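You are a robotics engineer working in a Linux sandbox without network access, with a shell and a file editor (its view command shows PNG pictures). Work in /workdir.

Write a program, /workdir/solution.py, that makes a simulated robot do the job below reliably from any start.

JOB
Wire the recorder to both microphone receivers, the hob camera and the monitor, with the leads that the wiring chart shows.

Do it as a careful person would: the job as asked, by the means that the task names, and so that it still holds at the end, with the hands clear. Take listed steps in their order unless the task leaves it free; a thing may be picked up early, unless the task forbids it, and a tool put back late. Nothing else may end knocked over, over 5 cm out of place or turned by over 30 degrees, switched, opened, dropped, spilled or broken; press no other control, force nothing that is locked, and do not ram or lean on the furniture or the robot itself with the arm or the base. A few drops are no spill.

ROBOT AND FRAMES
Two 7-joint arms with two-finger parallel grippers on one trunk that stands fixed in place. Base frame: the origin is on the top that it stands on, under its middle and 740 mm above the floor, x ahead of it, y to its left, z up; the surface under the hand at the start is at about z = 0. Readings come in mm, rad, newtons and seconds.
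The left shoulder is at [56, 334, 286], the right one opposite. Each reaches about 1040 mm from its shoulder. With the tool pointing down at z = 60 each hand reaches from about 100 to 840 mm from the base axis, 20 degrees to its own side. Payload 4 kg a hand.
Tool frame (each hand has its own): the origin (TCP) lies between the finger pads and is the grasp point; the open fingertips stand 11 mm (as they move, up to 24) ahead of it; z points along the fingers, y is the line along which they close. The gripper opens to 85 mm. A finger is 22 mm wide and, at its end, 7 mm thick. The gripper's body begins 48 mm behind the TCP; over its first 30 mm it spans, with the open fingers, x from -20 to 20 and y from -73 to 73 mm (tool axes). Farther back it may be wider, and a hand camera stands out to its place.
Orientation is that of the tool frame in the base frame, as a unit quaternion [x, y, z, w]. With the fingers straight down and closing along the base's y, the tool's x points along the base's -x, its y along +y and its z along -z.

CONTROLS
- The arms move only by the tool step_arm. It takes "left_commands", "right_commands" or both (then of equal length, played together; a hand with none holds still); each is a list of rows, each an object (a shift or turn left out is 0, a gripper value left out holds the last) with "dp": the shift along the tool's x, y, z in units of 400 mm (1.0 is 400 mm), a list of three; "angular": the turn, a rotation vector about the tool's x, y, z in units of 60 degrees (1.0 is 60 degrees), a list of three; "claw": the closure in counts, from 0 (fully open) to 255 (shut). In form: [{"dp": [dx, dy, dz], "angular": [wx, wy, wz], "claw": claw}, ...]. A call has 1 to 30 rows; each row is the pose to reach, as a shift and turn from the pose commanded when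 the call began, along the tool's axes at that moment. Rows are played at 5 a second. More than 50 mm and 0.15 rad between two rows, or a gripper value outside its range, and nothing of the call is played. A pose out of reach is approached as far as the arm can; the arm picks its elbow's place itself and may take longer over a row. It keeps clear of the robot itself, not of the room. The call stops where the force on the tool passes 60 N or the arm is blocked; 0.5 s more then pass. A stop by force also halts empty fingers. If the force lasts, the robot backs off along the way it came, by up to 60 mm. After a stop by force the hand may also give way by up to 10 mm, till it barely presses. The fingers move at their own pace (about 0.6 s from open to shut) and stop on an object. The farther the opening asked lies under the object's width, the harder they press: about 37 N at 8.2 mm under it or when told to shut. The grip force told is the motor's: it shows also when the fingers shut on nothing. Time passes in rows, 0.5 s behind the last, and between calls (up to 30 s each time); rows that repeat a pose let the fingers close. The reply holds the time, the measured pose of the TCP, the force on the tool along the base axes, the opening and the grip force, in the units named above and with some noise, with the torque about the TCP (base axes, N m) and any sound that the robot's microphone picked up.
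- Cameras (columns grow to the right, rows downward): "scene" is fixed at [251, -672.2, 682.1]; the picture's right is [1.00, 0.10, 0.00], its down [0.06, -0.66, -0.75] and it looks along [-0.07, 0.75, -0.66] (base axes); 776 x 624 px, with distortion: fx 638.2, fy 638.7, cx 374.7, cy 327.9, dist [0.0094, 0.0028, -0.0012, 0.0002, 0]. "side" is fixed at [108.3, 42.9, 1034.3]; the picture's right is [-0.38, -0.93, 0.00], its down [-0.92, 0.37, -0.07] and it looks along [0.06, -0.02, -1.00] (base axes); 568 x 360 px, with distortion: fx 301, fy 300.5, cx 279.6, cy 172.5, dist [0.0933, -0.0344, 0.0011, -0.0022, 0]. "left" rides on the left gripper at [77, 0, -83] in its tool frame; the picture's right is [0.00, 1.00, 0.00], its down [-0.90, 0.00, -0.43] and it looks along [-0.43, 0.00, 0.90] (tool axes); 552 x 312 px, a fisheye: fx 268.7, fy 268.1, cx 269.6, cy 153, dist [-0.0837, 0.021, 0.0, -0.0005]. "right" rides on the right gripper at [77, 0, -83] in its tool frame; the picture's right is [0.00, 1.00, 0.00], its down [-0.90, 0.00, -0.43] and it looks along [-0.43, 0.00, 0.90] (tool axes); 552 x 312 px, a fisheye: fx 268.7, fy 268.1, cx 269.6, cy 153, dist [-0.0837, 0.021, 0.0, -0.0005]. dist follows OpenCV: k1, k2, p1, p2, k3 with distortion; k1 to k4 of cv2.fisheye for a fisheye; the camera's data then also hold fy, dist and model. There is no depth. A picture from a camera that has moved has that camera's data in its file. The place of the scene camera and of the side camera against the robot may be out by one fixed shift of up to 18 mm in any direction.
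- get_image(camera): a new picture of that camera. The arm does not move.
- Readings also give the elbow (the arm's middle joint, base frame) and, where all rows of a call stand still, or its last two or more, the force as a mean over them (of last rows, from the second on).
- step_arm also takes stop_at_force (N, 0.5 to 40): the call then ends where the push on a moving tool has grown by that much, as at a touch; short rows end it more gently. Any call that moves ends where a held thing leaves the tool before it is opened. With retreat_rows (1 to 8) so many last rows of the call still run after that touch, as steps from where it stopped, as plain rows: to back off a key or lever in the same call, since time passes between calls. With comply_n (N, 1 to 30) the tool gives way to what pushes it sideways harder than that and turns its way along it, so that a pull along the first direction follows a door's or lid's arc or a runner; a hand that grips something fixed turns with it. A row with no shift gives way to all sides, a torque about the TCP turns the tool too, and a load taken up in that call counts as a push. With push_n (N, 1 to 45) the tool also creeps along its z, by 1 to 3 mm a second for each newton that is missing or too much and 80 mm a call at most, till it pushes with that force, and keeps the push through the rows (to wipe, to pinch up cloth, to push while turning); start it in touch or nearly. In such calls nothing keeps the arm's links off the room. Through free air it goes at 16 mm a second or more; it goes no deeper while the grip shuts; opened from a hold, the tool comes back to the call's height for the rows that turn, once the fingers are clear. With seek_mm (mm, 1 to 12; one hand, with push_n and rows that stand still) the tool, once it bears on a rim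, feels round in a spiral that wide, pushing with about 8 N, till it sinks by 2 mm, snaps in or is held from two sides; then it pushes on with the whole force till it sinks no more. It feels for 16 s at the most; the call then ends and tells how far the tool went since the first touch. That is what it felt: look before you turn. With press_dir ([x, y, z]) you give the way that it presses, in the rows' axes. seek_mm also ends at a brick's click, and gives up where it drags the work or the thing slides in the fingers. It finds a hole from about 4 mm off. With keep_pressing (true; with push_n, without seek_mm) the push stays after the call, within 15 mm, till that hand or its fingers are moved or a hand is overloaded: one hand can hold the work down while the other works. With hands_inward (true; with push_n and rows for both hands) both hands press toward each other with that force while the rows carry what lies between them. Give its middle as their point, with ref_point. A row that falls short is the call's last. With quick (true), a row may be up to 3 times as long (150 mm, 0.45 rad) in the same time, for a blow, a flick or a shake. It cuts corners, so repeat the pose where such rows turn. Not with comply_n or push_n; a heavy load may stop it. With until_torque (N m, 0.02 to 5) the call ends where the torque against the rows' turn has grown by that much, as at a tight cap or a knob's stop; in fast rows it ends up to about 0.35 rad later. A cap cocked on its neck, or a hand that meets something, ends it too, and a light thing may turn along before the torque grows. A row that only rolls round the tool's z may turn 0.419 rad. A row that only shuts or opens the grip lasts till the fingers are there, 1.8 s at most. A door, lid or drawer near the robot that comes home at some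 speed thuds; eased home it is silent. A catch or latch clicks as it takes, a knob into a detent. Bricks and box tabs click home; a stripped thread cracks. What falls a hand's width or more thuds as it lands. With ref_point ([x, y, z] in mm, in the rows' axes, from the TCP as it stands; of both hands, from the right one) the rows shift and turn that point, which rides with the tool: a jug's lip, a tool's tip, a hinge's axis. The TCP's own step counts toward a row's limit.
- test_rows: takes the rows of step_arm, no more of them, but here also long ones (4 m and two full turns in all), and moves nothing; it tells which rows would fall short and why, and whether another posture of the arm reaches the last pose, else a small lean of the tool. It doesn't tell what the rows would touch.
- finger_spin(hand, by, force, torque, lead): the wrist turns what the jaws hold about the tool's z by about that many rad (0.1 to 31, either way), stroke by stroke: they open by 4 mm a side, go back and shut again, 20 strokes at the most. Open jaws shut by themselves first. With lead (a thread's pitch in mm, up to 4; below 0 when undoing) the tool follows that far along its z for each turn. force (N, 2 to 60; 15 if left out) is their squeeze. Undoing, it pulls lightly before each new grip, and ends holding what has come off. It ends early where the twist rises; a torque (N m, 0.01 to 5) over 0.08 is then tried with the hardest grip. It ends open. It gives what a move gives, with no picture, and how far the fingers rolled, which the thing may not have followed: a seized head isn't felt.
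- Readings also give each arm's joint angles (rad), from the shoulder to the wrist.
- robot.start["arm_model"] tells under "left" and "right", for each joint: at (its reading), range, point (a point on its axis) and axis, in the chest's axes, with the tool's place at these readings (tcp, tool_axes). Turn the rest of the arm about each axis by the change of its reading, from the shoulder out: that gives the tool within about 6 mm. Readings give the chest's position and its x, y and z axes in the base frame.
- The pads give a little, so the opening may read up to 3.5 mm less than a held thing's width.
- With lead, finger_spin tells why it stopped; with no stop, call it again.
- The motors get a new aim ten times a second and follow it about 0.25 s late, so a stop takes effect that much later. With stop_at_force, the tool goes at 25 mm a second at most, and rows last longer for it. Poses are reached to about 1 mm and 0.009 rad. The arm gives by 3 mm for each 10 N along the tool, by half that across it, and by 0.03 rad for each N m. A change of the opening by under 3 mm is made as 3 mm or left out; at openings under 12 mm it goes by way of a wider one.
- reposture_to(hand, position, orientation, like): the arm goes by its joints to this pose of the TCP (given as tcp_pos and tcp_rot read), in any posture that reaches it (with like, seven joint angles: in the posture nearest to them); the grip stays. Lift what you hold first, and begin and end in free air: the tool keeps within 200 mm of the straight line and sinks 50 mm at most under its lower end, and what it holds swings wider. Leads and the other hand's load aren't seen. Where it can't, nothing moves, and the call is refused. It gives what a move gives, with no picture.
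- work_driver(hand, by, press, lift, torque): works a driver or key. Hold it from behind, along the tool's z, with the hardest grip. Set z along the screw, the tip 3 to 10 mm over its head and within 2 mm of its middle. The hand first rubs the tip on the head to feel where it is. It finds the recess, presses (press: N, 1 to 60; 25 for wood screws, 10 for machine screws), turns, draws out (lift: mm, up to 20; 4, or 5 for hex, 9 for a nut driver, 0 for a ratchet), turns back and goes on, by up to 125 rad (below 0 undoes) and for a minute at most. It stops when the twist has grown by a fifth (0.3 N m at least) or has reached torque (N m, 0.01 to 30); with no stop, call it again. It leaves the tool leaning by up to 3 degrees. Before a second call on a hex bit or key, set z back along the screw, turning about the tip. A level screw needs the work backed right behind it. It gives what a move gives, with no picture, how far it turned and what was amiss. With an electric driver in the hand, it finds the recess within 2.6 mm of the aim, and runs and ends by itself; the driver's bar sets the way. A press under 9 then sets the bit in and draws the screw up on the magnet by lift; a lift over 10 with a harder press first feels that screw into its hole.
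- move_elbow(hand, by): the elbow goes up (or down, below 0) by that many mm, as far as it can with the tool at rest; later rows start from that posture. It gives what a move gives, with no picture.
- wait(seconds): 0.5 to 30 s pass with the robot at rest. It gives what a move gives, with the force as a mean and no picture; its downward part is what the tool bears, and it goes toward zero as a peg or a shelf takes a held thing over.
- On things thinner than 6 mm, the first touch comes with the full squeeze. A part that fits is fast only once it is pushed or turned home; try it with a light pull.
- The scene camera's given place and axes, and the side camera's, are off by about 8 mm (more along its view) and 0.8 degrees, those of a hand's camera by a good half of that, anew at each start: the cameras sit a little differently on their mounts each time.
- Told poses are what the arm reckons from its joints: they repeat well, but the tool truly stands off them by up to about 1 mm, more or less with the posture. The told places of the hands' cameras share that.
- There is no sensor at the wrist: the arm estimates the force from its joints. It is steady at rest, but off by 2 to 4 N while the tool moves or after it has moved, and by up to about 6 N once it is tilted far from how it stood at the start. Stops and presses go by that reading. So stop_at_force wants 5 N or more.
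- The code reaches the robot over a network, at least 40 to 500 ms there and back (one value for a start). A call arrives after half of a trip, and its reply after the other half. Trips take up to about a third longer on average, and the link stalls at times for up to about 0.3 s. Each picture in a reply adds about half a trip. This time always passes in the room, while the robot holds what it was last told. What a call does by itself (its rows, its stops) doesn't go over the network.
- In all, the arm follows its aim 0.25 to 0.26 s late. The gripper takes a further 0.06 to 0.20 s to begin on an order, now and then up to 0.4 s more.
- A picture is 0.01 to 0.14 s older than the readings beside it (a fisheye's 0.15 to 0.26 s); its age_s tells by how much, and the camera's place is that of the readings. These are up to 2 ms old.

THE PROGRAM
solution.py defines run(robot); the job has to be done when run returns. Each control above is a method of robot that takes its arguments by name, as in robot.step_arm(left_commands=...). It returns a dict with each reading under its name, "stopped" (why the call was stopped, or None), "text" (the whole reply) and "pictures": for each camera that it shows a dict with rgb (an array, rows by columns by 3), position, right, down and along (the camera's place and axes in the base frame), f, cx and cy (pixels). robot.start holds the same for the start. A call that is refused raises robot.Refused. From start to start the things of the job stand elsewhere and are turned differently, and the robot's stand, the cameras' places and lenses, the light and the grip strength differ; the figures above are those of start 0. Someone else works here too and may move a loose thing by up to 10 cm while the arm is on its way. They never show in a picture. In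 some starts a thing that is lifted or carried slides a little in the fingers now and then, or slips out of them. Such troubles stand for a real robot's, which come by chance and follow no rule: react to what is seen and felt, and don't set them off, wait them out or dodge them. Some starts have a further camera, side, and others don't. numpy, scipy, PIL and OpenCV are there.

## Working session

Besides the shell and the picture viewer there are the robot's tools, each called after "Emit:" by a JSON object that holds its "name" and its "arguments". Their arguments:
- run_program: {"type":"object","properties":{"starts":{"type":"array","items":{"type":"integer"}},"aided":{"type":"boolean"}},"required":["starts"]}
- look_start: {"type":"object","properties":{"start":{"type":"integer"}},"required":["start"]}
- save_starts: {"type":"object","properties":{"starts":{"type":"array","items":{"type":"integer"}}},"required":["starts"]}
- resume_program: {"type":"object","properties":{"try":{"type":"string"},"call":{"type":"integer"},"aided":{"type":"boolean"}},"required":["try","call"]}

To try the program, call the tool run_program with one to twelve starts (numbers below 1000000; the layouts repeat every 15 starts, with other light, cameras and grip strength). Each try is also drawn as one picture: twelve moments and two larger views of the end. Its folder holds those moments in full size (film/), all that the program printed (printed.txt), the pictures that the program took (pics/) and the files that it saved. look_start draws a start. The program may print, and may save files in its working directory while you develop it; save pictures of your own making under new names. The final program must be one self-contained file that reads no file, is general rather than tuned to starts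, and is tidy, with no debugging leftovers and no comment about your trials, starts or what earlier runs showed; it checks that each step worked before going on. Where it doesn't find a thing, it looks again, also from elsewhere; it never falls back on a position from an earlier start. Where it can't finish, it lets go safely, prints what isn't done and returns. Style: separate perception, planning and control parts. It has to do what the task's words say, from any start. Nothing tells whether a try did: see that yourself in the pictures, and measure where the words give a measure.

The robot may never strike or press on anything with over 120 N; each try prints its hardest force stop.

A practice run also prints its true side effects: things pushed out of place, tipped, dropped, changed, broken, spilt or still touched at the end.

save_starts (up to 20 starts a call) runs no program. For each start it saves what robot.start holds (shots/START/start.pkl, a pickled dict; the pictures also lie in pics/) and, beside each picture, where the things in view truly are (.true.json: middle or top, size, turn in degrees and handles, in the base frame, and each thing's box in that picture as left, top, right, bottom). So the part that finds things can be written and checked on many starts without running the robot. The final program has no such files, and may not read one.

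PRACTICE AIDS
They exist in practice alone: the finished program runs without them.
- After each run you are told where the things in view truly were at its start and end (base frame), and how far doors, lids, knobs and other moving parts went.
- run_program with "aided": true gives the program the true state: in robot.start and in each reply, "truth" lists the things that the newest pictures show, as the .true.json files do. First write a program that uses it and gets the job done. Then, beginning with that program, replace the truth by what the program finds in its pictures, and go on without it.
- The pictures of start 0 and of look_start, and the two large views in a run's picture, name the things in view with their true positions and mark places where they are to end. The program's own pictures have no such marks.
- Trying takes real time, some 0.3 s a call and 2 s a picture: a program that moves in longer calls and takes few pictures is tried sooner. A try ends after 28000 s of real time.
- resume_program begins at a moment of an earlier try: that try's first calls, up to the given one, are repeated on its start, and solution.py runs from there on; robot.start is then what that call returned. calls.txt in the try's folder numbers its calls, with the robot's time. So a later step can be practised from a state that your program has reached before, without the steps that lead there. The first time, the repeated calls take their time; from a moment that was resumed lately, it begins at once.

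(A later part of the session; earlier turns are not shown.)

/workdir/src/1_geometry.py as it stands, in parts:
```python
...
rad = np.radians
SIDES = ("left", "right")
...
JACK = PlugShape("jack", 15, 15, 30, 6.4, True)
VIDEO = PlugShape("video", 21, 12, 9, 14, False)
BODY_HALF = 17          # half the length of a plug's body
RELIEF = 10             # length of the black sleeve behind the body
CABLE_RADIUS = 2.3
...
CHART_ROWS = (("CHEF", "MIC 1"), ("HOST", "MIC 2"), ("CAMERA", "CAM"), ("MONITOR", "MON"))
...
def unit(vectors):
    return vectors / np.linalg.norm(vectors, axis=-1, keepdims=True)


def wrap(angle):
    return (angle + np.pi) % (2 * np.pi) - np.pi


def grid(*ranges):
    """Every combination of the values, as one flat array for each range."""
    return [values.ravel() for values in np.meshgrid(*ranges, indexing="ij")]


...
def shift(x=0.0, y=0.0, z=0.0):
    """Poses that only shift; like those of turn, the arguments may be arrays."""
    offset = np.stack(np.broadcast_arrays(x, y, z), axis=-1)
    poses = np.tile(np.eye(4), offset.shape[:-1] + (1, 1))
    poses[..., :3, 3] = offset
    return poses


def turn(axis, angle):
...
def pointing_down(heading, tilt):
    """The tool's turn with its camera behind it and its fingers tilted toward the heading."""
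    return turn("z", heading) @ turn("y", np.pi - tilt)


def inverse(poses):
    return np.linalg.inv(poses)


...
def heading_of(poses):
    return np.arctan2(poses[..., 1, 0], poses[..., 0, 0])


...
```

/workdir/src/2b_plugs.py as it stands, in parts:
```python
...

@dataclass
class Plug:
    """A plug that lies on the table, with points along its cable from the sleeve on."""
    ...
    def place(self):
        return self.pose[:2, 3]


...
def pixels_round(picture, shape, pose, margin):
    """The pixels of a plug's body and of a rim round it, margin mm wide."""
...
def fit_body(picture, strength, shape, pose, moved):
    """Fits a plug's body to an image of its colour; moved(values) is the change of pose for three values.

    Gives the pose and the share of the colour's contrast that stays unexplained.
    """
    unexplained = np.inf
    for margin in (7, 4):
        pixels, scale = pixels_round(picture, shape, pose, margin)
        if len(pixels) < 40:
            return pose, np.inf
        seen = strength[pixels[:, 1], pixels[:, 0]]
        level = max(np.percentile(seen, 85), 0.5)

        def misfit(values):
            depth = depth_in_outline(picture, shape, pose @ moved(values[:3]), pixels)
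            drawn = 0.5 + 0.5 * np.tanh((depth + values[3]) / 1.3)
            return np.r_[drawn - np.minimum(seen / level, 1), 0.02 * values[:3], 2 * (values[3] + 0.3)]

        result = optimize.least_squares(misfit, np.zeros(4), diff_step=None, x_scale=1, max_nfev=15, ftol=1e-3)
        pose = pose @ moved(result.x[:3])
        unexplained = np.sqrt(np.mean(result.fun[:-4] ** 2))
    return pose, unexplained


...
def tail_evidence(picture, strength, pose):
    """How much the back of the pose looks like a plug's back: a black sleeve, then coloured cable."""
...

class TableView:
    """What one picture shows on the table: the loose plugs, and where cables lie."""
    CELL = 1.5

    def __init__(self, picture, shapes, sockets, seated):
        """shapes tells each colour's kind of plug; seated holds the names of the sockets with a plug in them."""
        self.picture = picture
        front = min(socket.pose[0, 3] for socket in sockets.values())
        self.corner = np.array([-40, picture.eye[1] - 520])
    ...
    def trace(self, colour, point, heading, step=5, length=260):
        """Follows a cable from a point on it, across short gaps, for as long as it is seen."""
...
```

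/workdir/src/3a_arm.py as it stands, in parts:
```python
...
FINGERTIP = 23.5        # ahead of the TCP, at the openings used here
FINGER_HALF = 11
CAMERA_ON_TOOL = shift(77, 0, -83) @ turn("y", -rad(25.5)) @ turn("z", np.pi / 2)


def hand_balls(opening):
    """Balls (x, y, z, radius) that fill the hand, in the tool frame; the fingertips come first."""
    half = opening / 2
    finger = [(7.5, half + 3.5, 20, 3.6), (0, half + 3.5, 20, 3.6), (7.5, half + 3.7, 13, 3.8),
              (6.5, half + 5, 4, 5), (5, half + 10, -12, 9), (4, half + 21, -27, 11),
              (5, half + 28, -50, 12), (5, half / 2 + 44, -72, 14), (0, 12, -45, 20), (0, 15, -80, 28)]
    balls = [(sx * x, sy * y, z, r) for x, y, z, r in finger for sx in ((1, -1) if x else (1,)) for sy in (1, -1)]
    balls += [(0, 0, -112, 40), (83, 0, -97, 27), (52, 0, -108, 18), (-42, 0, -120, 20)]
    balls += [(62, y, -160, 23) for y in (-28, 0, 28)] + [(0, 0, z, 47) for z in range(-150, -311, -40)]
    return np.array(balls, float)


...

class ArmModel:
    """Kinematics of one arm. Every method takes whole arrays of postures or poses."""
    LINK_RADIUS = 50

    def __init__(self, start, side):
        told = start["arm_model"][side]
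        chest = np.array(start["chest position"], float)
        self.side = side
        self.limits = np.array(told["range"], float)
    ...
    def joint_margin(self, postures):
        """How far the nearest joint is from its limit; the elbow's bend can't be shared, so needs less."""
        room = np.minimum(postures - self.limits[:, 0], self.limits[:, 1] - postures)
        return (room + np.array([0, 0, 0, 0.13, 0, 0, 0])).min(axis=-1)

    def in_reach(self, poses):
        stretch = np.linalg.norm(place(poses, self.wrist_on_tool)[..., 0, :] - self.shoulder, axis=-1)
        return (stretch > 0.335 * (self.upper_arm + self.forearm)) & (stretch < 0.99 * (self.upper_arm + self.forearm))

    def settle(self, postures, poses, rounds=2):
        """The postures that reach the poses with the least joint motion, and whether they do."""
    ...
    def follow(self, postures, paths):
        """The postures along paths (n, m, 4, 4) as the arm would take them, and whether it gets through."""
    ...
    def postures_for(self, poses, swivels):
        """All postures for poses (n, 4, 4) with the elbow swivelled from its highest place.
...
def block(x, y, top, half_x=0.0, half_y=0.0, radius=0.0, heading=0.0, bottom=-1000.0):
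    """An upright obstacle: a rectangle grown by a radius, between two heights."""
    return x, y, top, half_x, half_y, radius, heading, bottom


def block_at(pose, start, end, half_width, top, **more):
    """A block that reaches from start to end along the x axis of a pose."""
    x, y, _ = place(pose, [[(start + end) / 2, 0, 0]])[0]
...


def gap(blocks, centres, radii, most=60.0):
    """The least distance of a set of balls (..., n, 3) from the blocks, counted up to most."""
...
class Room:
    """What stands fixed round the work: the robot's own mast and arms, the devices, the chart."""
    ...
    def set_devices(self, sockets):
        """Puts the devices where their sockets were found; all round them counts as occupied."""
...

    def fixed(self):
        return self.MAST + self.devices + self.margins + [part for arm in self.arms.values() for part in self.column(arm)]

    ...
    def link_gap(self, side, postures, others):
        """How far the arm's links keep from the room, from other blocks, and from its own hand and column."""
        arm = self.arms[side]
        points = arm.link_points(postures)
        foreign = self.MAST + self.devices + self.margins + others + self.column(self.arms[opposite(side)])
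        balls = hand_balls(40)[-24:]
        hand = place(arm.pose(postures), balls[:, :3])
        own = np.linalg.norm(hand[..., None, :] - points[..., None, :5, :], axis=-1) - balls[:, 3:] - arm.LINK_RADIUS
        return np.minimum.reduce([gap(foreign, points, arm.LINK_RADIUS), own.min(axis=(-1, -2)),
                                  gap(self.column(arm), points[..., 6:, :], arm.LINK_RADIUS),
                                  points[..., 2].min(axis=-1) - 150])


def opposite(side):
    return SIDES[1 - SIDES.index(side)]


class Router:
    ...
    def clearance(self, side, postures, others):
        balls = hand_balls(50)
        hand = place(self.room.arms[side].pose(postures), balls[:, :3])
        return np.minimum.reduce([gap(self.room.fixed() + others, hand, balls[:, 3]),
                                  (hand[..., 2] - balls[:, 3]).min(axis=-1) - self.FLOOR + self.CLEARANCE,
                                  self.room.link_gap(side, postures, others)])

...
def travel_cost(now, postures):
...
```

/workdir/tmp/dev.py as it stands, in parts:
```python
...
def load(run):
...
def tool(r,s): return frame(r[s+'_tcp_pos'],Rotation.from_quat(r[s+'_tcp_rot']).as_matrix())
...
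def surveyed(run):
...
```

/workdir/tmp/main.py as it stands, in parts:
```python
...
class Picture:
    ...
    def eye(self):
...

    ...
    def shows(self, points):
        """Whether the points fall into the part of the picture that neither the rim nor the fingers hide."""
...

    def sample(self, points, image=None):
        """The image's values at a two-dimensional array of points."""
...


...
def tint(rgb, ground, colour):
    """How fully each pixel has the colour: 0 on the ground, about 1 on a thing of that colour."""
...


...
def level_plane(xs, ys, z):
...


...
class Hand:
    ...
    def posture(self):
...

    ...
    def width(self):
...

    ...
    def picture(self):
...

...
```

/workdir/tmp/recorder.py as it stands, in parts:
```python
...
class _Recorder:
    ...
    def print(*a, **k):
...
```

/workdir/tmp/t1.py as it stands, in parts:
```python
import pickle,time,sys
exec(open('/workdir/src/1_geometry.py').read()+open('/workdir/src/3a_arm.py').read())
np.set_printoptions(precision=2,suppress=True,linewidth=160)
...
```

View /workdir/tmp/v.png

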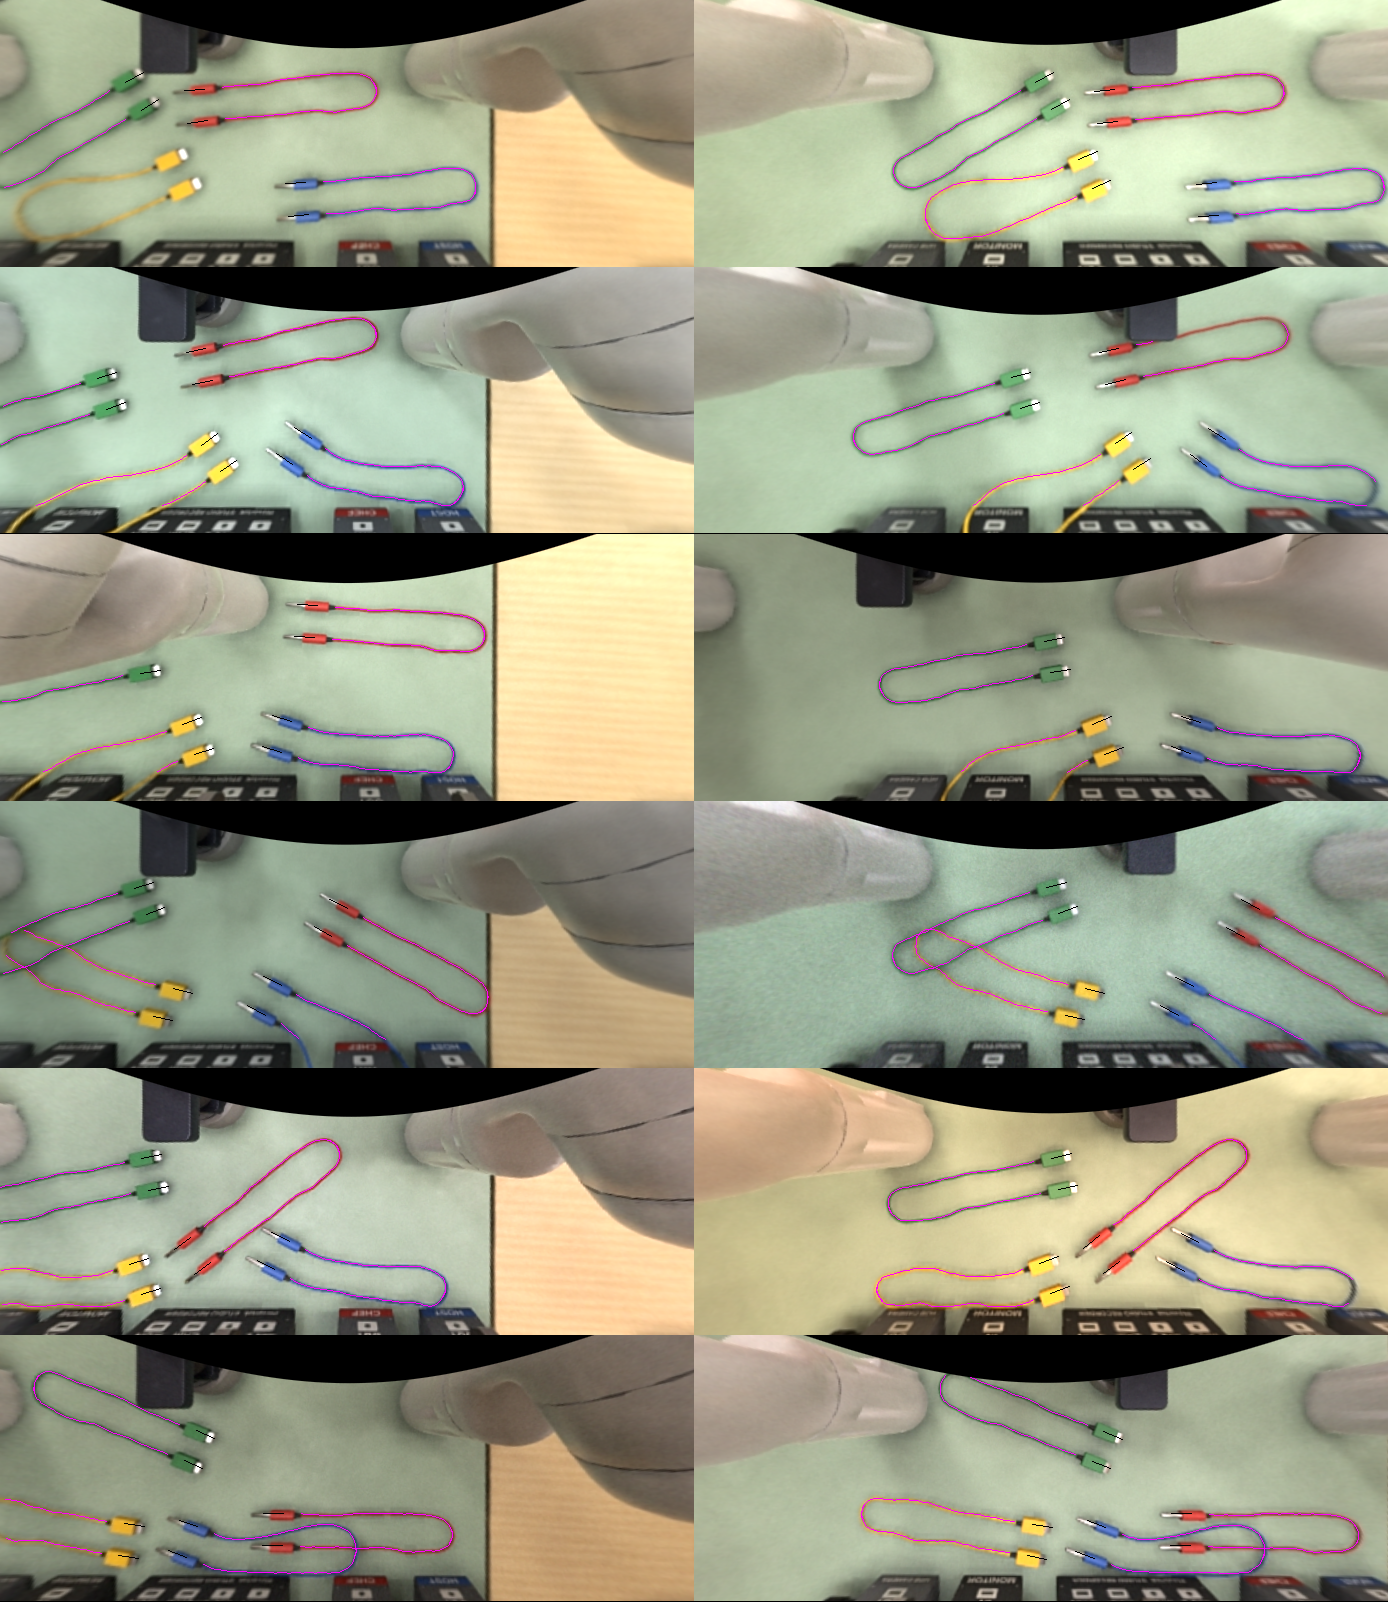

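```bash
cd /workdir
python - <<'E'
s=open('/workdir/src/2b_plugs.py').read()
a=s.index('class TableView:')
s=s[:a]+'''class Table:
    """What lies on the table, as the latest pictures showed it: the loose plugs, and a map of each colour's cable."""
    CELL = 1.5

    def __init__(self, sockets, shapes):
        """shapes tells the kind of plug for each colour."""
        self.shapes = shapes
        places = np.array([socket.pose[:2, 3] for socket in sockets.values()])
        self.front = places[:, 0].min()
        self.corner = np.array([-60, places[:, 1].min() - 230])
        self.xs = np.arange(self.corner[0], self.front + 60, self.CELL)
        self.ys = np.arange(self.corner[1], places[:, 1].max() + 230, self.CELL)
        self.plane = level_plane(self.xs, self.ys, 3)
        self.cables = {colour: np.zeros(self.plane.shape[:2], np.float32) for colour in shapes}
        self.open_ground = np.ones(self.plane.shape[:2], bool)
        for socket in sockets.values():
            behind, beside, _ = np.moveaxis(place(inverse(socket.pose), self.plane), -1, 0)
            self.open_ground &= (behind < -1) | (np.abs(beside) > 44)
        self.plugs = []

    def loose(self, colour):
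        return [plug for plug in self.plugs if plug.colour == colour]

    def update(self, picture, seated):
        """Takes in what the picture shows; seated holds the sockets that have a plug in them."""
        visible = picture.shows(self.plane) & (np.linalg.norm(self.plane - picture.eye, axis=2) < 1.7 * picture.eye[2])
        strength = {colour: tint(picture.rgb, picture.camera.ground, colour) for colour in self.shapes}

        def blank(shape, pose):
            pixels = pixels_round(picture, shape, pose, 2)[0]
            for image in strength.values():
                image[pixels[:, 1], pixels[:, 0]] = 0

        for socket in seated:
            blank(socket.shape, socket.pose @ shift(-BODY_HALF))
        inside = ndimage.binary_erosion(visible, iterations=8)
        fresh = [plug for colour in self.shapes for plug in self._find_plugs(picture, strength[colour], colour, inside)]
        unseen = [plug for plug in self.plugs if self.value(inside, plug.place) < 0.5
                  and all(np.linalg.norm(plug.place - other.place) > 20 for other in fresh if other.colour == plug.colour)]
        self.plugs = [plug for colour in self.shapes for plug in [p for p in fresh + unseen if p.colour == colour][:2]]
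        for plug in self.plugs:
            blank(plug.shape, plug.pose)
        for colour, image in strength.items():
            self.cables[colour][visible] = (picture.sample(self.plane, image) * self.open_ground)[visible]
        for plug in self.plugs:
            start = plug.pose @ shift(-BODY_HALF - RELIEF) @ turn("z", np.pi)
            plug.cable = self._trace(plug.colour, start[:2, 3], heading_of(start))
        return fresh

    def _find_plugs(self, picture, strength, colour, visible):
        """The plugs of one colour, the best seen first: thick patches of it that fit the shape of a plug."""
        shape = self.shapes[colour]
        from_above = picture.sample(level_plane(self.xs, self.ys, shape.height / 2), strength) * self.open_ground
        thick = ndimage.gaussian_filter(ndimage.minimum_filter(ndimage.gaussian_filter(from_above, 0.7), 5), 4)
        peaks = (thick > 0.17) & (thick == ndimage.maximum_filter(thick, 11)) & visible
        fits = []
        for row, column in np.argwhere(peaks)[np.argsort(-thick[peaks])][:6]:
            starts = shift(self.xs[row], self.ys[column], shape.height / 2) @ turn("z", rad([0, 60, 120]))
            pose, unexplained = min((fit_body(picture, strength, shape, start, on_table) for start in starts),
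                                    key=lambda fit: fit[1])
            ways = [pose, pose @ turn("z", np.pi)]
            evidence = [tail_evidence(picture, strength, way) for way in ways]
            if unexplained < 0.27 and max(evidence) > 0.5:
                fits.append((unexplained, ways[int(np.argmax(evidence))]))
        plugs = []
        for _, pose in sorted(fits, key=lambda fit: fit[0]):
            if all(np.linalg.norm(plug.place - pose[:2, 3]) > 13 for plug in plugs):
                plugs.append(Plug(colour, shape, pose, np.zeros((0, 2))))
        return plugs[:2]

    def value(self, image, points):
        """A map's values at points of the table."""
        cells = ((points[..., :2] - self.corner) / self.CELL).reshape(-1, 2).T
        values = ndimage.map_coordinates(image, cells, output=float, order=1, mode="nearest")
        return values.reshape(points.shape[:-1])

    def _trace(self, colour, point, heading):
        """Follows a cable from a point on it, across short gaps, for as long as it is seen."""
        points, unseen = [point], 0
        bends = rad(np.arange(-36, 37, 4))
        while len(points) * CABLE_STEP < 300 and unseen < 3:
            ways = np.column_stack([np.cos(heading + bends), np.sin(heading + bends)])
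            ahead = points[-1] + ways[:, None] * np.arange(3, 13, 1.5)[:, None]
            seen = self.value(self.cables[colour], ahead).mean(axis=1)
            best = np.argmax(seen - 0.1 * np.abs(bends))
            unseen = unseen + 1 if seen[best] < 0.15 else 0
            heading += bends[best]
            points.append(points[-1] + CABLE_STEP * ways[best])
        return np.array(points[:len(points) - unseen])

    def cable_distance(self, without=None):
        """A map of the distance from the nearest cable, leaving out the traced cable of one plug."""
        taken = {colour: np.uint8(image > 0.36) for colour, image in self.cables.items()}
        if without is not None:
            line = np.vstack([without.place, without.cable])
            cv2.polylines(taken[without.colour], [np.int32(np.round((line - self.corner) / self.CELL))[:, ::-1]], False, 0, 7)
        return ndimage.distance_transform_edt(sum(taken.values()) == 0) * self.CELL

'''
s=s.replace('''@dataclass
class Plug:''','''CABLE_STEP = 5


@dataclass(eq=False)
class Plug:''').replace(", diff_step=None, x_scale=1,",",")
open('/workdir/src/2b_plugs.py','w').write(s)

s=open('/workdir/src/3a_arm.py').read()
a=s.index('def hand_balls'); b=s.index('class ArmModel')
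s=s[:a]+'''# Balls that fill the hand, in the tool frame: x, y when shut, share of the opening added to y, z, radius.
FINGER_BALLS = [(sx * x, sy * y, sy * share, z, radius) for x, y, share, z, radius in (
    (7.5, 3.5, 0.5, 20, 3.6), (0, 3.5, 0.5, 20, 3.6), (7.5, 3.7, 0.5, 13, 3.8), (6.5, 5, 0.5, 4, 5), (5, 10, 0.5, -12, 9),
    (4, 21, 0.5, -27, 11), (5, 28, 0.5, -50, 12), (5, 44, 0.25, -72, 14), (0, 12, 0, -45, 20), (0, 15, 0, -80, 28))
    for sx in ((1, -1) if x else (1,)) for sy in (1, -1)]
WRIST_BALLS = [(0, 0, 0, -112, 40), (83, 0, 0, -97, 27), (52, 0, 0, -108, 18), (-42, 0, 0, -120, 20),
               *((62, y, 0, -160, 23) for y in (-28, 0, 28)), *((0, 0, 0, z, 47) for z in range(-150, -311, -40))]
HAND_BALLS = np.array(FINGER_BALLS + WRIST_BALLS, float)
HAND_RADII = HAND_BALLS[:, 4]
TIPS = slice(0, 10)
BULK = slice(14, None)


def hand_balls(poses, opening):
    """The middles of the hand's balls at tool poses; the opening may differ from pose to pose."""
    spread = np.asarray(opening, float)[..., None, None] * HAND_BALLS[:, 2:3] * [0, 1, 0]
    return place(poses, HAND_BALLS[:, [0, 1, 3]] + spread)


'''+s[b:]
s=s.replace('''        balls = hand_balls(40)[-24:]
        hand = place(arm.pose(postures), balls[:, :3])
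        own = np.linalg.norm(hand[..., None, :] - points[..., None, :5, :], axis=-1) - balls[:, 3:] - arm.LINK_RADIUS
        return np.minimum.reduce([gap(foreign, points, arm.LINK_RADIUS), own.min(axis=(-1, -2)),''','''        hand = hand_balls(arm.pose(postures), TRAVEL_OPENING)[..., len(FINGER_BALLS) - 8:, None, :]
        own = np.linalg.norm(hand - points[..., None, :5, :], axis=-1).min(axis=-1) - HAND_RADII[len(FINGER_BALLS) - 8:]
        return np.minimum.reduce([gap(foreign, points, arm.LINK_RADIUS), own.min(axis=-1) - arm.LINK_RADIUS,''')
s=s.replace('''        balls = hand_balls(50)
        hand = place(self.room.arms[side].pose(postures), balls[:, :3])
        return np.minimum.reduce([gap(self.room.fixed() + others, hand, balls[:, 3]),
                                  (hand[..., 2] - balls[:, 3]).min(axis=-1)''','''        hand = hand_balls(self.room.arms[side].pose(postures), TRAVEL_OPENING)
        return np.minimum.reduce([gap(self.room.fixed() + others, hand, HAND_RADII),
                                  (hand[..., 2] - HAND_RADII).min(axis=-1)''')
s=s.replace("FINGER_HALF = 11\n","FINGER_HALF = 11\nTRAVEL_OPENING = 45\n")
s=s.replace('''    def fixed(self):''','''    def parked(self, side):
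        """The upper arm stands upright over its column while an arm is parked."""
        x, y, _ = self.arms[side].base
        return [block(x, y, 780, radius=70, bottom=350)]

    def fixed(self):''')
open('/workdir/src/3a_arm.py','w').write(s)
E
cat > src/3c_moves.py <<'E'

# ======================================================================================
# Planning: how to take a plug and where to bring it
# ======================================================================================

CARRY_HEIGHT = 68       # of a plug's axis, over the plugs that are already seated
STAND_OFF = 14          # of a plug's tip from its socket
TOW_LIFT = 17
FINGER_CLEARANCE = 0.7  # over the table
HOVER, ABOVE, GRASP = 0, 2, 3   # places in a move's path


@dataclass
class Move:
    """One grasp and what follows it. The path ends in a socket, or where the thing is laid down again."""
    cost: float
    side: str
    posture: np.ndarray     # at the start of the path
    path: np.ndarray        # tool poses
    opening: float
    width: float            # of what the fingers shut on
    plug: Plug
    socket: str = None

    @property
    def spot(self):
        return place(self.path[GRASP], [[0, 0, FINGERTIP]])[0, :2]


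class Options(dict):
    """Named arrays with one entry for each option; one of them is its cost."""

    def __getattr__(self, name):
        return self[name]

    def __len__(self):
        return len(self["cost"])

    def pick(self, which):
        return Options({name: values[which] for name, values in self.items()})

    def cheapest(self, count, limit=np.inf):
        order = np.argsort(self.cost, kind="stable")[:count]
        return self.pick(order[self.cost[order] < limit])

    def times(self, **ranges):
        """Every option with every combination of the further values."""
        index, *values = grid(np.arange(len(self)), *ranges.values())
        return Options(self.pick(index), **dict(zip(ranges, values)))


def hold(height, heading, tilt):
    """The tool pose that reaches down to the table round a thing at the origin, which lies that high over it."""
    depth = height - FINGER_CLEARANCE
    slope = np.maximum(np.tan(np.abs(tilt)), 1e-6)
    pad_middle = np.sign(tilt) * (np.minimum(depth / slope, 2 * FINGER_HALF) - depth * slope) / 2
    lowest_corner = shift(-np.sign(tilt) * FINGER_HALF, 0, -FINGERTIP)
    return turn("z", heading) @ shift(-pad_middle, 0, -depth) @ pointing_down(0, tilt) @ lowest_corner


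def plug_blocks(shape, pose):
    z = pose[2, 3]
    return [block_at(pose, -BODY_HALF, BODY_HALF, shape.width / 2, z + shape.height / 2, bottom=z - shape.height / 2),
            block_at(pose, BODY_HALF, BODY_HALF + shape.tip_length, shape.tip_width / 2, z + 3, bottom=z - 3),
            block_at(pose, -BODY_HALF - RELIEF, -BODY_HALF, 4, z + 4, bottom=z - 4)]


def plug_balls(shape, poses):
    """Middles and radii of balls along plugs at the poses."""
    return (place(poses, [(x, 0, 0) for x in (-24, -8, 8, BODY_HALF + shape.tip_length - shape.tip_width / 2)]),
            np.array([5, shape.width / 2, shape.width / 2, shape.tip_width / 2]))


def shortfall(gaps, least, wanted, weight):
    """The cost of passing closer than wanted; under the least gap it can't be done."""
    return np.where(gaps < least, np.inf, weight * np.clip((wanted - gaps) / (wanted - least), 0, 1))


def tilt_cost(lean):
    """Leaning back a little holds a plug best and keeps the hand off the devices."""
    return np.interp(np.degrees(lean), (-40, -10, 0, 10, 15, 20, 30, 40), (2.0, 0.7, 0.3, 0, 0.05, 0.2, 0.8, 1.6))


class MovePlanner:
    """Chooses the next move for a lead.

    A plug goes straight into a socket where that can be done. Otherwise it is first brought
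    to a better place, by its body or, where the fingers have no room there, by its cable.
    """
    DETOUR = 4.0        # the cost of bringing a plug to a better place first

    def __init__(self, room, table, sockets):
        self.room = room
        self.table = table
        self.sockets = sockets
        self.failed = []            # grasps that did not work

    def best_move(self, plugs, names, seated, starts, near=None):
        """The cheapest move for one of the plugs and one of the named sockets, or None.

        starts gives each arm's posture and what its use costs. With near, the arm already
        hovers over that spot: the move begins at its posture, and with a grasp close by.
        """
        self.solid = self.room.fixed() + [part for name in seated for part in
                                          plug_blocks(self.sockets[name].shape, self.sockets[name].pose @ shift(-BODY_HALF))]
        self.starts, self.near, self.best = starts, near, None
        grasps = {plug: self._body_grasps(plug) for plug in plugs}
        for plug, name in itertools.product(plugs, names):
            self._consider(plug, self._into_socket(plug, grasps[plug], name), name)
        for plug in plugs:
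            if self._limit() > self.DETOUR:
                self._consider(plug, self._to_better_place(plug, grasps[plug], names))
            if self._limit() > self.DETOUR:
                self._consider(plug, self._tows(plug, names))
        return self.best

    def _limit(self):
        return self.best.cost if self.best else np.inf

    def _loose(self, but=None):
        return [part for plug in self.table.plugs if plug is not but for part in plug_blocks(plug.shape, plug.pose)]

    # ---- grasps

    def _rate_grasps(self, plug, grasps):
        """Adds to the grasps' costs what is in the hand's way, and drops those that can't be done."""
        if self.near is not None:
            grasps = grasps.pick(np.linalg.norm(grasps.anchor[:, :2, 3] - self.near, axis=1) < 45)
        balls = hand_balls(grasps.grasp, grasps.opening)
        grasps["cost"] = (grasps.cost + shortfall(gap(self.solid, balls, HAND_RADII), 3, 12, 1.5)
                          + shortfall((balls[..., 2] - HAND_RADII)[:, BULK].min(axis=1), 8, 15, 0.5)
                          + shortfall(gap(self._loose(), balls[:, TIPS], HAND_RADII[TIPS]), 1, 5, 1.2))
        grasps = grasps.pick(np.isfinite(grasps.cost))

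        def cable_gap(distances, opening):
            tips = hand_balls(grasps.grasp, opening)[:, TIPS]
            over = np.maximum(tips[..., 2] - 2 * CABLE_RADIUS, 0)
            return (np.hypot(self.table.value(distances, tips), over) - HAND_RADII[TIPS]).min(axis=1)

        foreign = self.table.cable_distance(without=plug)
        least = np.minimum.reduce([cable_gap(self.table.cable_distance(), grasps.opening), cable_gap(foreign, grasps.width),
                                   cable_gap(foreign, (grasps.opening + grasps.width) / 2)])
        grasps["cost"] = grasps.cost + np.interp(least, (-2, 0.5, 3), (4, 0.8, 0))
        for failed in self.failed:
            step = inverse(failed) @ grasps.grasp
            alike = (np.linalg.norm(step[:, :3, 3], axis=1) < 15) & (np.trace(step, axis1=1, axis2=2) > 3.9)
            grasps["cost"] = grasps.cost + 1.5 * alike
        return grasps

    def _body_grasps(self, plug):
        """Grasps across the plug's body. One that is askew turns the plug as the fingers shut."""
        shape = plug.shape
        grasps = Options(cost=np.zeros(1)).times(
            askew=rad(np.arange(-45, 46, 15)), lean=rad([-40, -30, -20, -10, 0, 5, 10, 15, 20, 30, 40]),
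            backward=(0, 1), along=(-4, -9, 2), play=(13, 8))
        askew, lean, backward, along = grasps.askew, grasps.lean, grasps.backward, grasps.along
        grasps["held"] = shift(along) @ hold(shape.height / 2, np.pi * backward, lean * (1 - 2 * backward))
        grasps["anchor"] = plug.pose @ shift(along) @ turn("z", askew) @ shift(-along)
        grasps["grasp"] = grasps.anchor @ grasps.held
        grasps["opening"] = (shape.width + grasps.play + 2 * FINGER_HALF * np.abs(np.sin(askew))) / np.cos(askew)
        grasps["width"] = np.full(len(grasps), float(shape.width))
        grasps["cost"] = (tilt_cost(lean) + 0.8 * backward + np.interp(np.abs(askew), rad([0, 15, 45]), (0, 0.9, 3.2))
                          + 0.1 * np.abs(along + 4) + 0.08 * (13 - grasps.play))
        grasps = self._rate_grasps(plug, grasps.pick(grasps.opening < 64)).cheapest(None)
        kinds = np.column_stack([grasps.askew, grasps.lean, grasps.backward])
        return grasps.pick(np.unique(kinds, axis=0, return_index=True)[1])

    def _cable_grasps(self, plug):
        cable = plug.cable
        grasps = Options(cost=np.zeros(1)).times(
            index=np.arange(2, len(cable) - 2, 2), askew=rad([-45, -25, 0, 25, 45]),
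            lean=rad([-25, -10, 0, 10, 25]), backward=(0, 1))
        index, askew, backward = grasps.index, grasps.askew, grasps.backward
        forward = cable[index - 2] - cable[index + 2]
        grasps["anchor"] = shift(*cable[index].T, CABLE_RADIUS) @ turn("z", np.arctan2(forward[:, 1], forward[:, 0]) + askew)
        grasps["grasp"] = grasps.anchor @ hold(CABLE_RADIUS, np.pi * backward, grasps.lean * (1 - 2 * backward))
        grasps["opening"] = (20 + 14 * np.abs(np.sin(askew))) / np.cos(askew)
        grasps["width"] = np.full(len(grasps), 2 * CABLE_RADIUS)
        grasps["cost"] = 0.8 + 1.2 * askew ** 2 + 5 * grasps.lean ** 2 + 0.2 * backward + index * CABLE_STEP / 120
        return self._rate_grasps(plug, grasps)

    # ---- paths

    @staticmethod
    def _approach(grasps):
        """From where the camera has a good view of the spot down to the grasp."""
        above = shift(z=16) @ grasps.grasp
        return [shift(-grasps.aside, 0, 32) @ above @ shift(z=-48), shift(-grasps.aside / 2, 0, 16) @ above @ shift(z=-24),
                above, grasps.grasp]

    @staticmethod
    def _carry(options, goal, height):
        """Poses of a held plug that rises, then swings to the goal at that height on a line that may bulge."""
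        first, last = options.anchor[:, :2, 3], goal[..., :2, 3]
        heading = heading_of(options.anchor)
        swing = wrap(heading_of(goal) - heading)
        poses = [shift(*first.T, height / 2) @ turn("z", heading)]
        for share in np.linspace(0, 1, 10):
            x, y = (first + share * (last - first)).T
            poses.append(shift(x - options.bulge * np.sin(np.pi * share), y, height) @ turn("z", heading + share * swing)
                         @ turn("x", share * options.roll))
        return poses

    def _rate_carry(self, plug, options, carried):
        balls, radii = plug_balls(plug.shape, np.stack(carried[2:], axis=1))
        return shortfall(gap(self.solid, balls, radii).min(axis=1, initial=60), 2, 8, 0.5)

    def _into_socket(self, plug, grasps, name):
        shape, socket = plug.shape, self.sockets[name]
        options = grasps.pick((np.abs(grasps.askew) < rad(35)) & (grasps.lean > rad(-5))).times(
            roll=rad([0, -15, 15, -30, 30] if shape.round else [0]), bulge=(0, 40, -35, 80), aside=(0, 35))
        options["cost"] = (options.cost + 1.6 * np.abs(options.roll) + np.abs(options.bulge) / 130 + options.aside / 150
                           + np.linalg.norm(socket.pose[:2, 3] - plug.place) / 300)
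        options = options.cheapest(1500, self._limit())
        before = socket.pose @ shift(-BODY_HALF - shape.tip_length - STAND_OFF)
        carried = self._carry(options, before, CARRY_HEIGHT)
        rolled = turn("x", options.roll)
        entering = [before @ rolled, socket.pose @ shift(-BODY_HALF) @ rolled]
        options["cost"] = options.cost + self._rate_carry(plug, options, carried)
        options["path"] = np.stack(self._approach(options) + [pose @ options.held for pose in carried + entering], axis=1)
        return options

    def _readiness(self, plug, poses, names):
        """What it would cost to take the plug from each of the poses to one of the sockets, roughly."""
        shape = plug.shape
        cheapest = np.full(len(poses), np.inf)
        distances = self.table.cable_distance(without=plug)
        for lean in rad([0, 10, 25]):
            held = shift(-4) @ hold(shape.height / 2, 0, lean)
            balls = hand_balls(poses @ held, shape.width + 13)
            cost = (tilt_cost(lean) + shortfall(gap(self.solid, balls, HAND_RADII), 4, 35, 2.5)
                    + shortfall(gap(self._loose(but=plug), balls[:, TIPS], HAND_RADII[TIPS]), 2, 20, 1.5)
                    + np.interp(self.table.value(distances, balls[:, TIPS]).min(axis=1), (3, 15), (1.5, 0)))
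            for arm, name in itertools.product(self.room.arms.values(), names):
                home = self.sockets[name].pose @ shift(-BODY_HALF - shape.tip_length - STAND_OFF)
                if arm.in_reach(home @ turn("x", rad([-25, 0, 25] if shape.round else [0])) @ held).any():
                    reached = arm.in_reach(shift(*rad([0, 0, 0])) @ poses @ held)
                    far = np.linalg.norm(poses[:, :2, 3] - home[:2, 3], axis=1) / 500
                    cheapest = np.minimum(cheapest, np.where(reached, cost + far, np.inf))
        body = gap(self.solid + self._loose(but=plug), *plug_balls(shape, poses))
        return cheapest + shortfall(body, 2, 12, 1) + 0.8 * np.maximum(np.abs(heading_of(poses)) - 1.6, 0)

    def _to_better_place(self, plug, grasps, names):
        x, y, swing = grid(np.arange(self.table.front - 200, self.table.front - 40, 20), np.arange(-200, 201, 20),
                           rad(np.arange(-100, 101, 20)))
        goals = shift(x, plug.place[1] + y, plug.shape.height / 2) @ turn("z", heading_of(plug.pose) + swing)
        distance = np.linalg.norm(goals[:, :2, 3] - plug.place, axis=1)
        places = Options(goal=goals, cost=self._readiness(plug, goals, names) + distance / 100 + 0.6 * np.abs(swing))
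        places = places.pick(distance + 60 * np.abs(swing) > 30).cheapest(200)
        options = grasps.times(choice=np.arange(len(places)), bulge=(0,), roll=(0,), aside=(0, 35))
        options["goal"] = places.goal[options.choice]
        options["cost"] = self.DETOUR + 0.5 * options.cost + places.cost[options.choice] + options.aside / 150
        options = options.cheapest(6000, self._limit())
        carried = self._carry(options, options.goal, 36)
        options["cost"] = options.cost + self._rate_carry(plug, options, carried)
        options["path"] = np.stack(self._approach(options) + [pose @ options.held for pose in carried + [options.goal]], axis=1)
        return options

    @staticmethod
    def _towed(plug, index, pull):
        """Where the plug ends when its cable is pulled from a point of it, for an array of pulls."""
        line = np.vstack([plug.cable[index::-1], plug.place])
        links = max(1, round((index * CABLE_STEP + BODY_HALF + RELIEF) / 55))
        marks = np.linspace(0, index + (BODY_HALF + RELIEF) / CABLE_STEP, links + 1)
        chain = line[np.minimum(np.round(marks).astype(int), index + 1)]
        lengths = np.linalg.norm(np.diff(chain, axis=0), axis=1)
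        chain = np.repeat(chain[:, None], len(pull), axis=1)
        for _ in range(25):
            chain[0] += pull / 25
            for link, length in enumerate(lengths):
                chain[link + 1] = chain[link] + length * unit(chain[link + 1] - chain[link])
        forward = chain[-1] - chain[-2]
        return shift(*chain[-1].T, plug.shape.height / 2) @ turn("z", np.arctan2(forward[:, 1], forward[:, 0]))

    def _tows(self, plug, names):
        grasps = self._cable_grasps(plug).cheapest(None)
        grasps = grasps.pick(np.array([np.sum(grasps.index[:k] == index) < 5 for k, index in enumerate(grasps.index)], bool))
        length, angle = grid((45, 70, 100, 135, 170), rad(np.arange(0, 360, 15)))
        pulls = length[:, None] * np.column_stack([np.cos(angle), np.sin(angle)])
        indices, of_grasp = np.unique(grasps.index, return_inverse=True)
        ends = np.array([self._towed(plug, index, pulls) for index in indices]).reshape(-1, 4, 4)
        gain = self._readiness(plug, ends, names).reshape(len(indices), len(pulls))
        options = Options(grasps, row=of_grasp).times(choice=np.arange(len(pulls)), aside=(0, 35))
        pull = pulls[options.choice]
        pushing = np.maximum((unit(pull) * unit(plug.place - options.anchor[:, :2, 3])).sum(axis=1), 0)
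        options["cost"] = (self.DETOUR + options.cost + gain[options.row, options.choice] + length[options.choice] / 150
                           + 6 * pushing + options.aside / 150)
        options = options.cheapest(4000, self._limit())
        pull = pulls[options.choice]
        lifted = [shift(*(share * pull).T, TOW_LIFT) @ options.grasp for share in np.linspace(0, 1, 7)]
        options["path"] = np.stack(self._approach(options) + lifted + [shift(z=2 - TOW_LIFT) @ lifted[-1]], axis=1)
        return options

    # ---- the choice

    def _consider(self, plug, options, name=None):
        """Checks the options, the cheapest first, until none of the rest can beat the best move so far."""
        options = options.cheapest(None)
        reachable = np.array([self.room.arms[side].in_reach(options.path).all(axis=1) for side in self.starts])
        options = options.pick(reachable.any(axis=0))
        for first in range(0, len(options), 60):
            some = options.pick(slice(first, first + 60))
            if some.cost[0] + 0.5 >= self._limit():
                return
            some["cost"] = some.cost + self._rate_path(plug, some, name)
            some = some.cheapest(None, self._limit())
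            for side in self.starts:
                self._assign(plug, some.pick(self.room.arms[side].in_reach(some.path).all(axis=1)), side, name)

    def _rate_path(self, plug, options, name):
        openings = np.where(np.arange(options.path.shape[1]) <= GRASP, options.opening[:, None], options.width[:, None])
        openings[:, -1] += 12
        balls = hand_balls(options.path, openings)
        gaps = gap(self.solid, balls, HAND_RADII)
        cost = (shortfall(gaps[:, HOVER], 16, 25, 0.3) + shortfall(gaps[:, HOVER + 1:-1].min(axis=1), 3, 10, 0.6)
                + shortfall(gaps[:, -1], 2, 8, 0.8))
        if name is None:
            cost += shortfall(gap(self._loose(but=plug), balls[:, -1, TIPS], HAND_RADII[TIPS]), 1, 6, 1)
        return cost

    def _assign(self, plug, options, side, name):
        """Tries the options with one arm, in every posture that it could begin them in."""
        arm = self.room.arms[side]
        now, surcharge = self.starts[side]
        if not len(options):
            return
        if self.near is None:
            index, swivel, postures = arm.postures_for(options.path[:, HOVER], rad([0, -25, 25, -50, 50]))
            costs = options.cost[index] + surcharge + 0.5 * np.abs(swivel) + travel_cost(now, postures)
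        else:
            index, costs = np.arange(len(options)), options.cost.copy()
            postures, _ = arm.settle(np.tile(now, (len(options), 1)), options.path[:, HOVER], rounds=4)
            costs += np.where(np.abs(postures - now).max(axis=1) < 0.6, np.abs(postures - now).max(axis=1), np.inf)
        tried = Options(index=index, posture=postures, cost=costs).cheapest(None, self._limit())
        if not len(tried):
            return
        steps, sound = arm.follow(tried.posture, options.path[tried.index])
        sound &= np.abs(np.diff(steps, axis=1)).max(axis=(1, 2)) < 0.6
        tried["cost"] = np.where(sound, tried.cost + shortfall(arm.joint_margin(steps).min(axis=1), 0.15, 0.45, 1.2), np.inf)
        tried = Options(tried, steps=steps).cheapest(60, self._limit())
        gaps = self.room.link_gap(side, tried.steps, self.room.parked(opposite(side))).min(axis=1, initial=60)
        tried["cost"] = tried.cost + shortfall(gaps, 15, 50, 1.0)
        tried = tried.cheapest(1, self._limit())
        if len(tried):
            option = options.pick(tried.index[0])
            self.best = Move(tried.cost[0], side, tried.posture[0], option.path, option.opening, option.width, plug, name)

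E
sed -i 's/arm.in_reach(shift(\*rad(\[0, 0, 0\])) @ poses @ held)/arm.in_reach(poses @ held)/' src/3c_moves.py
cat >> tmp/dev.py <<'E'
SH=dict(red=JACK,blue=JACK,yellow=VIDEO,green=VIDEO); ROWS=dict(zip(SH,CHART_ROWS))
def describe(m):
    if m is None: return 'NONE'
    g=m.path[GRASP]; e=m.path[-1]; hd=lambda T:np.degrees(np.arctan2(-T[0,1],T[1,1])+0)
    return f"{m.cost:.1f} {m.side} {'cable' if m.width<6 else 'body'} plug{m.plug.place.round()} h{np.degrees(heading_of(m.plug.pose)):.0f} spot{m.spot.round()} hand{hd(g):.0f} tilt{np.degrees(np.arcsin(-g[2,0])):.0f} open{m.opening:.0f} -> {m.socket or e[:2,3].round()} h{hd(e):.0f} q{m.posture.round(1)}"
E
cat > tmp/t4.py <<'E'
from dev import *
for st in map(int,sys.argv[1:]):
    run=f'013_start{st}'; P,N=surveyed(run); start=load(run)[0][2]
    arms={s:ArmModel(start,s) for s in SIDES}; R=Room(arms); R.set_devices(N); T=Table(N,SH)
    for p in P:
        if p.eye[2]>370 and abs(p.tool[2,2])>.97: T.update(p,[])
    M=MovePlanner(R,T,N); print('start',st,len(T.plugs))
    for plug in T.plugs:
        t=time.time(); m=M.best_move([plug],ROWS[plug.colour],[],{s:(np.array(start[s+'_joint angles']),0) for s in SIDES})
        print(f' {plug.colour[0]} {time.time()-t:.1f}s',describe(m) if m else ('NONE',plug.place))
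E
cd tmp; python t4.py 2 4 6 10 12 14
```

```text
start 2 8
 r 0.4s 3.1 right body plug[142.  -7.] h-84 spot[141.  -5.] hand-99 tilt20 open35 -> MIC 1 h-0 q[1.3 0.6 0.  1.7 0.  1.1 0. ]
 r 3.7s 7.4 right cable plug[ 94. -12.] h-84 spot[86. 75.] hand-81 tilt0 open20 -> [112. 172.] h-81 q[ 1.5  0.5 -0.   1.9  0.   0.7  0.2]
 b 0.3s 1.5 right body plug[283. 144.] h-86 spot[282. 148.] hand-86 tilt0 open28 -> MIC 2 h-0 q[ 1.1  0.7 -0.   1.5  0.   1.   0.5]
 b 0.3s 1.2 right body plug[234. 141.] h-86 spot[234. 144.] hand-86 tilt10 open28 -> MIC 2 h-0 q[1.3 0.8 0.  1.3 0.1 1.2 0.3]
 y 0.3s 1.4 left body plug[200. -65.] h114 spot[201. -69.] hand114 tilt10 open34 -> CAM h-0 q[ 1.2  0.6  0.   1.6 -0.   1.1 -0.1]
 y 0.3s 1.2 left body plug[243. -45.] h115 spot[245. -49.] hand115 tilt10 open34 -> CAM h-0 q[1.1 0.6 0.  1.6 0.  1.1 0. ]
 g 0.2s 1.7 left body plug[ 125. -106.] h120 spot[ 126. -109.] hand120 tilt10 open34 -> MON h-0 q[ 1.4  0.7 -0.   1.6 -0.1  1.1 -0.3]
 g 0.2s 2.0 left body plug[  83. -130.] h120 spot[  85. -133.] hand120 tilt5 open34 -> MONITOR h-0 q[ 1.5  0.6 -0.   1.6 -0.   1.  -0.4]
start 4 8
 r 2.6s 10.0 left body plug[82. -5.] h-78 spot[77. -3.] hand-33 tilt-40 open62 -> [181.  46.] h-78 q[ 0.6  1.1 -1.   1.6  0.3  1.4  2.1]
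 r 1.4s 4.2 right body plug[129.   5.] h-78 spot[128.   7.] hand-108 tilt20 open45 -> MIC 1 h-0 q[ 1.3  0.6  0.   1.7 -0.   1.2 -0.1]
 b 0.3s 1.5 right body plug[219. 154.] h-124 spot[221. 157.] hand-124 tilt10 open28 -> MIC 2 h-0 q[ 1.2  0.8 -0.   1.3 -0.   1.2 -0.2]
 b 0.3s 2.3 right body plug[259. 127.] h-124 spot[261. 130.] hand-124 tilt0 open28 -> MIC 2 h-0 q[ 1.2  0.6 -0.   1.6  0.   0.9 -0.2]
 y 0.3s 1.2 left body plug[225. -10.] h125 spot[227. -13.] hand125 tilt10 open34 -> CAM h-0 q[ 1.1  0.6  0.   1.8 -0.   1.  -0.1]
 y 0.2s 4.0 left body plug[264.  17.] h125 spot[267.  14.] hand140 tilt0 open41 -> CAM h-0 q[ 1.   0.4  0.   2.  -0.   0.7 -0.3]
 g 0.3s 2.2 left body plug[ 126. -166.] h107 spot[ 128. -170.] hand107 tilt0 open34 -> MON h-0 q[ 1.4  0.7 -0.   1.6  0.   0.9 -0.2]
 g 0.2s 1.5 left body plug[ 172. -152.] h107 spot[ 173. -156.] hand107 tilt10 open34 -> MONITOR h-0 q[ 1.3  0.8 -0.   1.3 -0.   1.2 -0.1]
start 6 6
 b 1.5s 8.4 left cable plug[289. 399.] h-108 spot[305. 454.] hand-98 tilt0 open20 -> [185. 574.] h-98 q[-0.5  0.2  0.   2.3 -0.   0.6 -1. ]
 b 0.3s 2.4 left body plug[243. 415.] h-108 spot[243. 417.] hand-108 tilt20 open28 -> HOST h-0 q[-0.8  0.4  0.   2.2 -0.2  0.9 -0.3]
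 y 0.3s 1.8 right body plug[245. 253.] h111 spot[247. 249.] hand-69 tilt-5 open34 -> CAM h180 q[ 1.2  0.8 -0.   1.2 -0.1  1.   0.7]
 y 0.4s ('NONE', array([290.31, 270.45]))
 g 0.3s 1.7 right body plug[121. 181.] h101 spot[122. 178.] hand101 tilt15 open34 -> MONITOR h-0 q[ 0.7  0.9 -1.2  1.9  1.1  0.9  2.6]
 g 0.3s 1.9 right body plug[168. 190.] h100 spot[168. 190.] hand100 tilt20 open34 -> MONITOR h-0 q[ 0.5  0.9 -1.2  1.9  1.2  0.8  2.6]
start 10 8
 r 2.9s 4.9 right body plug[122. 208.] h-118 spot[124. 211.] hand-148 tilt15 open45 -> MIC 1 h-0 q[ 1.3  0.9 -0.   1.1 -0.2  1.3 -0.7]
 r 0.3s 1.8 right body plug[164. 185.] h-118 spot[166. 188.] hand-118 tilt10 open28 -> MIC 1 h-0 q[ 1.3  0.8 -0.   1.2 -0.   1.3 -0.2]
 b 1.3s 8.0 right body plug[282.  86.] h-119 spot[285.  90.] hand31 tilt20 open45 -> [179. 104.] h81 q[1.3 0.5 0.  2.1 0.6 0.4 1.9]
 b 0.3s 1.2 right body plug[238. 109.] h-118 spot[240. 112.] hand-118 tilt10 open28 -> MIC 2 h-0 q[ 1.2  0.7  0.   1.4 -0.   1.2 -0.1]
 y 0.3s 1.1 left body plug[241. -53.] h75 spot[240. -57.] hand75 tilt10 open34 -> CAM h-0 q[1.2 0.6 0.  1.7 0.1 1.  0.5]
 y 0.2s 3.2 left body plug[282. -83.] h77 spot[281. -86.] hand77 tilt15 open34 -> CAM h-0 q[1.2 0.8 0.  1.4 0.2 1.2 0.5]
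 g 0.2s 1.6 left body plug[129. -93.] h111 spot[130. -96.] hand111 tilt10 open34 -> MON h-0 q[ 1.4  0.6  0.   1.6 -0.   1.1 -0.1]
 g 0.2s 1.9 left body plug[  90. -111.] h105 spot[  91. -115.] hand105 tilt5 open34 -> MON h-0 q[ 1.5  0.6 -0.   1.7 -0.   1.  -0.2]
start 12 8
 r 0.3s 1.2 right body plug[212. -33.] h-52 spot[210. -30.] hand-52 tilt10 open28 -> MIC 1 h0 q[1.3 0.4 0.  2.  0.2 0.8 0.8]
 r 0.3s 1.0 right body plug[250.  -4.] h-52 spot[248.  -1.] hand-52 tilt10 open28 -> MIC 1 h0 q[1.2 0.5 0.  1.9 0.2 0.8 0.9]
 b 0.3s 1.3 right body plug[222. 116.] h-117 spot[223. 119.] hand-117 tilt10 open28 -> MIC 2 h0 q[ 1.2  0.7  0.   1.4 -0.   1.2 -0.1]
 b 0.8s 4.1 right body plug[265.  94.] h-118 spot[267.  97.] hand-148 tilt0 open45 -> MIC 2 h0 q[ 1.1  0.6 -0.   1.7  0.   0.9 -0.6]
 y 0.2s 1.5 left body plug[ 253. -123.] h111 spot[ 254. -126.] hand111 tilt5 open34 -> CAM h0 q[1.2 0.7 0.  1.5 0.  1.1 0. ]
 y 0.5s ('NONE', array([ 298.43, -106.01]))
 g 0.2s 1.6 left body plug[142. -95.] h102 spot[143. -99.] hand102 tilt10 open34 -> MON h0 q[ 1.4  0.7  0.   1.6 -0.   1.1 -0. ]
 g 0.2s 1.9 left body plug[  95. -105.] h102 spot[  96. -109.] hand102 tilt5 open34 -> MON h0 q[ 1.5  0.6 -0.   1.7 -0.   0.9 -0.1]
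start 14 8
 r 0.3s 1.4 right body plug[228. 113.] h-92 spot[228. 116.] hand-92 tilt10 open28 -> MIC 1 h-0 q[1.2 0.7 0.  1.4 0.1 1.1 0.3]
 r 1.2s 4.1 right body plug[276. 112.] h-91 spot[276. 118.] hand-91 tilt20 open23 -> MIC 1 h-0 q[1.2 0.9 0.  1.1 0.1 1.5 0.3]
 b 0.4s 1.3 right body plug[249. -15.] h-111 spot[251. -12.] hand-111 tilt5 open28 -> MIC 2 h-0 q[1.  0.5 0.  1.9 0.  0.8 0.2]
 b 0.6s ('NONE', array([295.  , -32.05]))
 y 0.2s 1.3 left body plug[ 244. -125.] h80 spot[ 243. -129.] hand80 tilt10 open34 -> CAM h-0 q[1.3 0.7 0.  1.4 0.1 1.2 0.4]
 y 1.4s 12.0 left cable plug[ 291. -133.] h81 spot[ 275. -274.] hand-45 tilt25 open42 -> [ 104. -223.] h-45 q[ 1.   0.8 -0.6  1.6  1.1  0.8  1.8]
 g 0.3s 1.8 left body plug[150. -36.] h68 spot[148. -39.] hand68 tilt5 open34 -> MON h-0 q[1.4 0.5 0.  1.9 0.1 0.8 0.5]
 g 1.9s 7.0 left cable plug[105. -18.] h67 spot[ 78. -90.] hand69 tilt0 open20 -> [  78. -160.] h69 q[ 1.5  0.5 -0.   1.9  0.   0.8  0.4]
```

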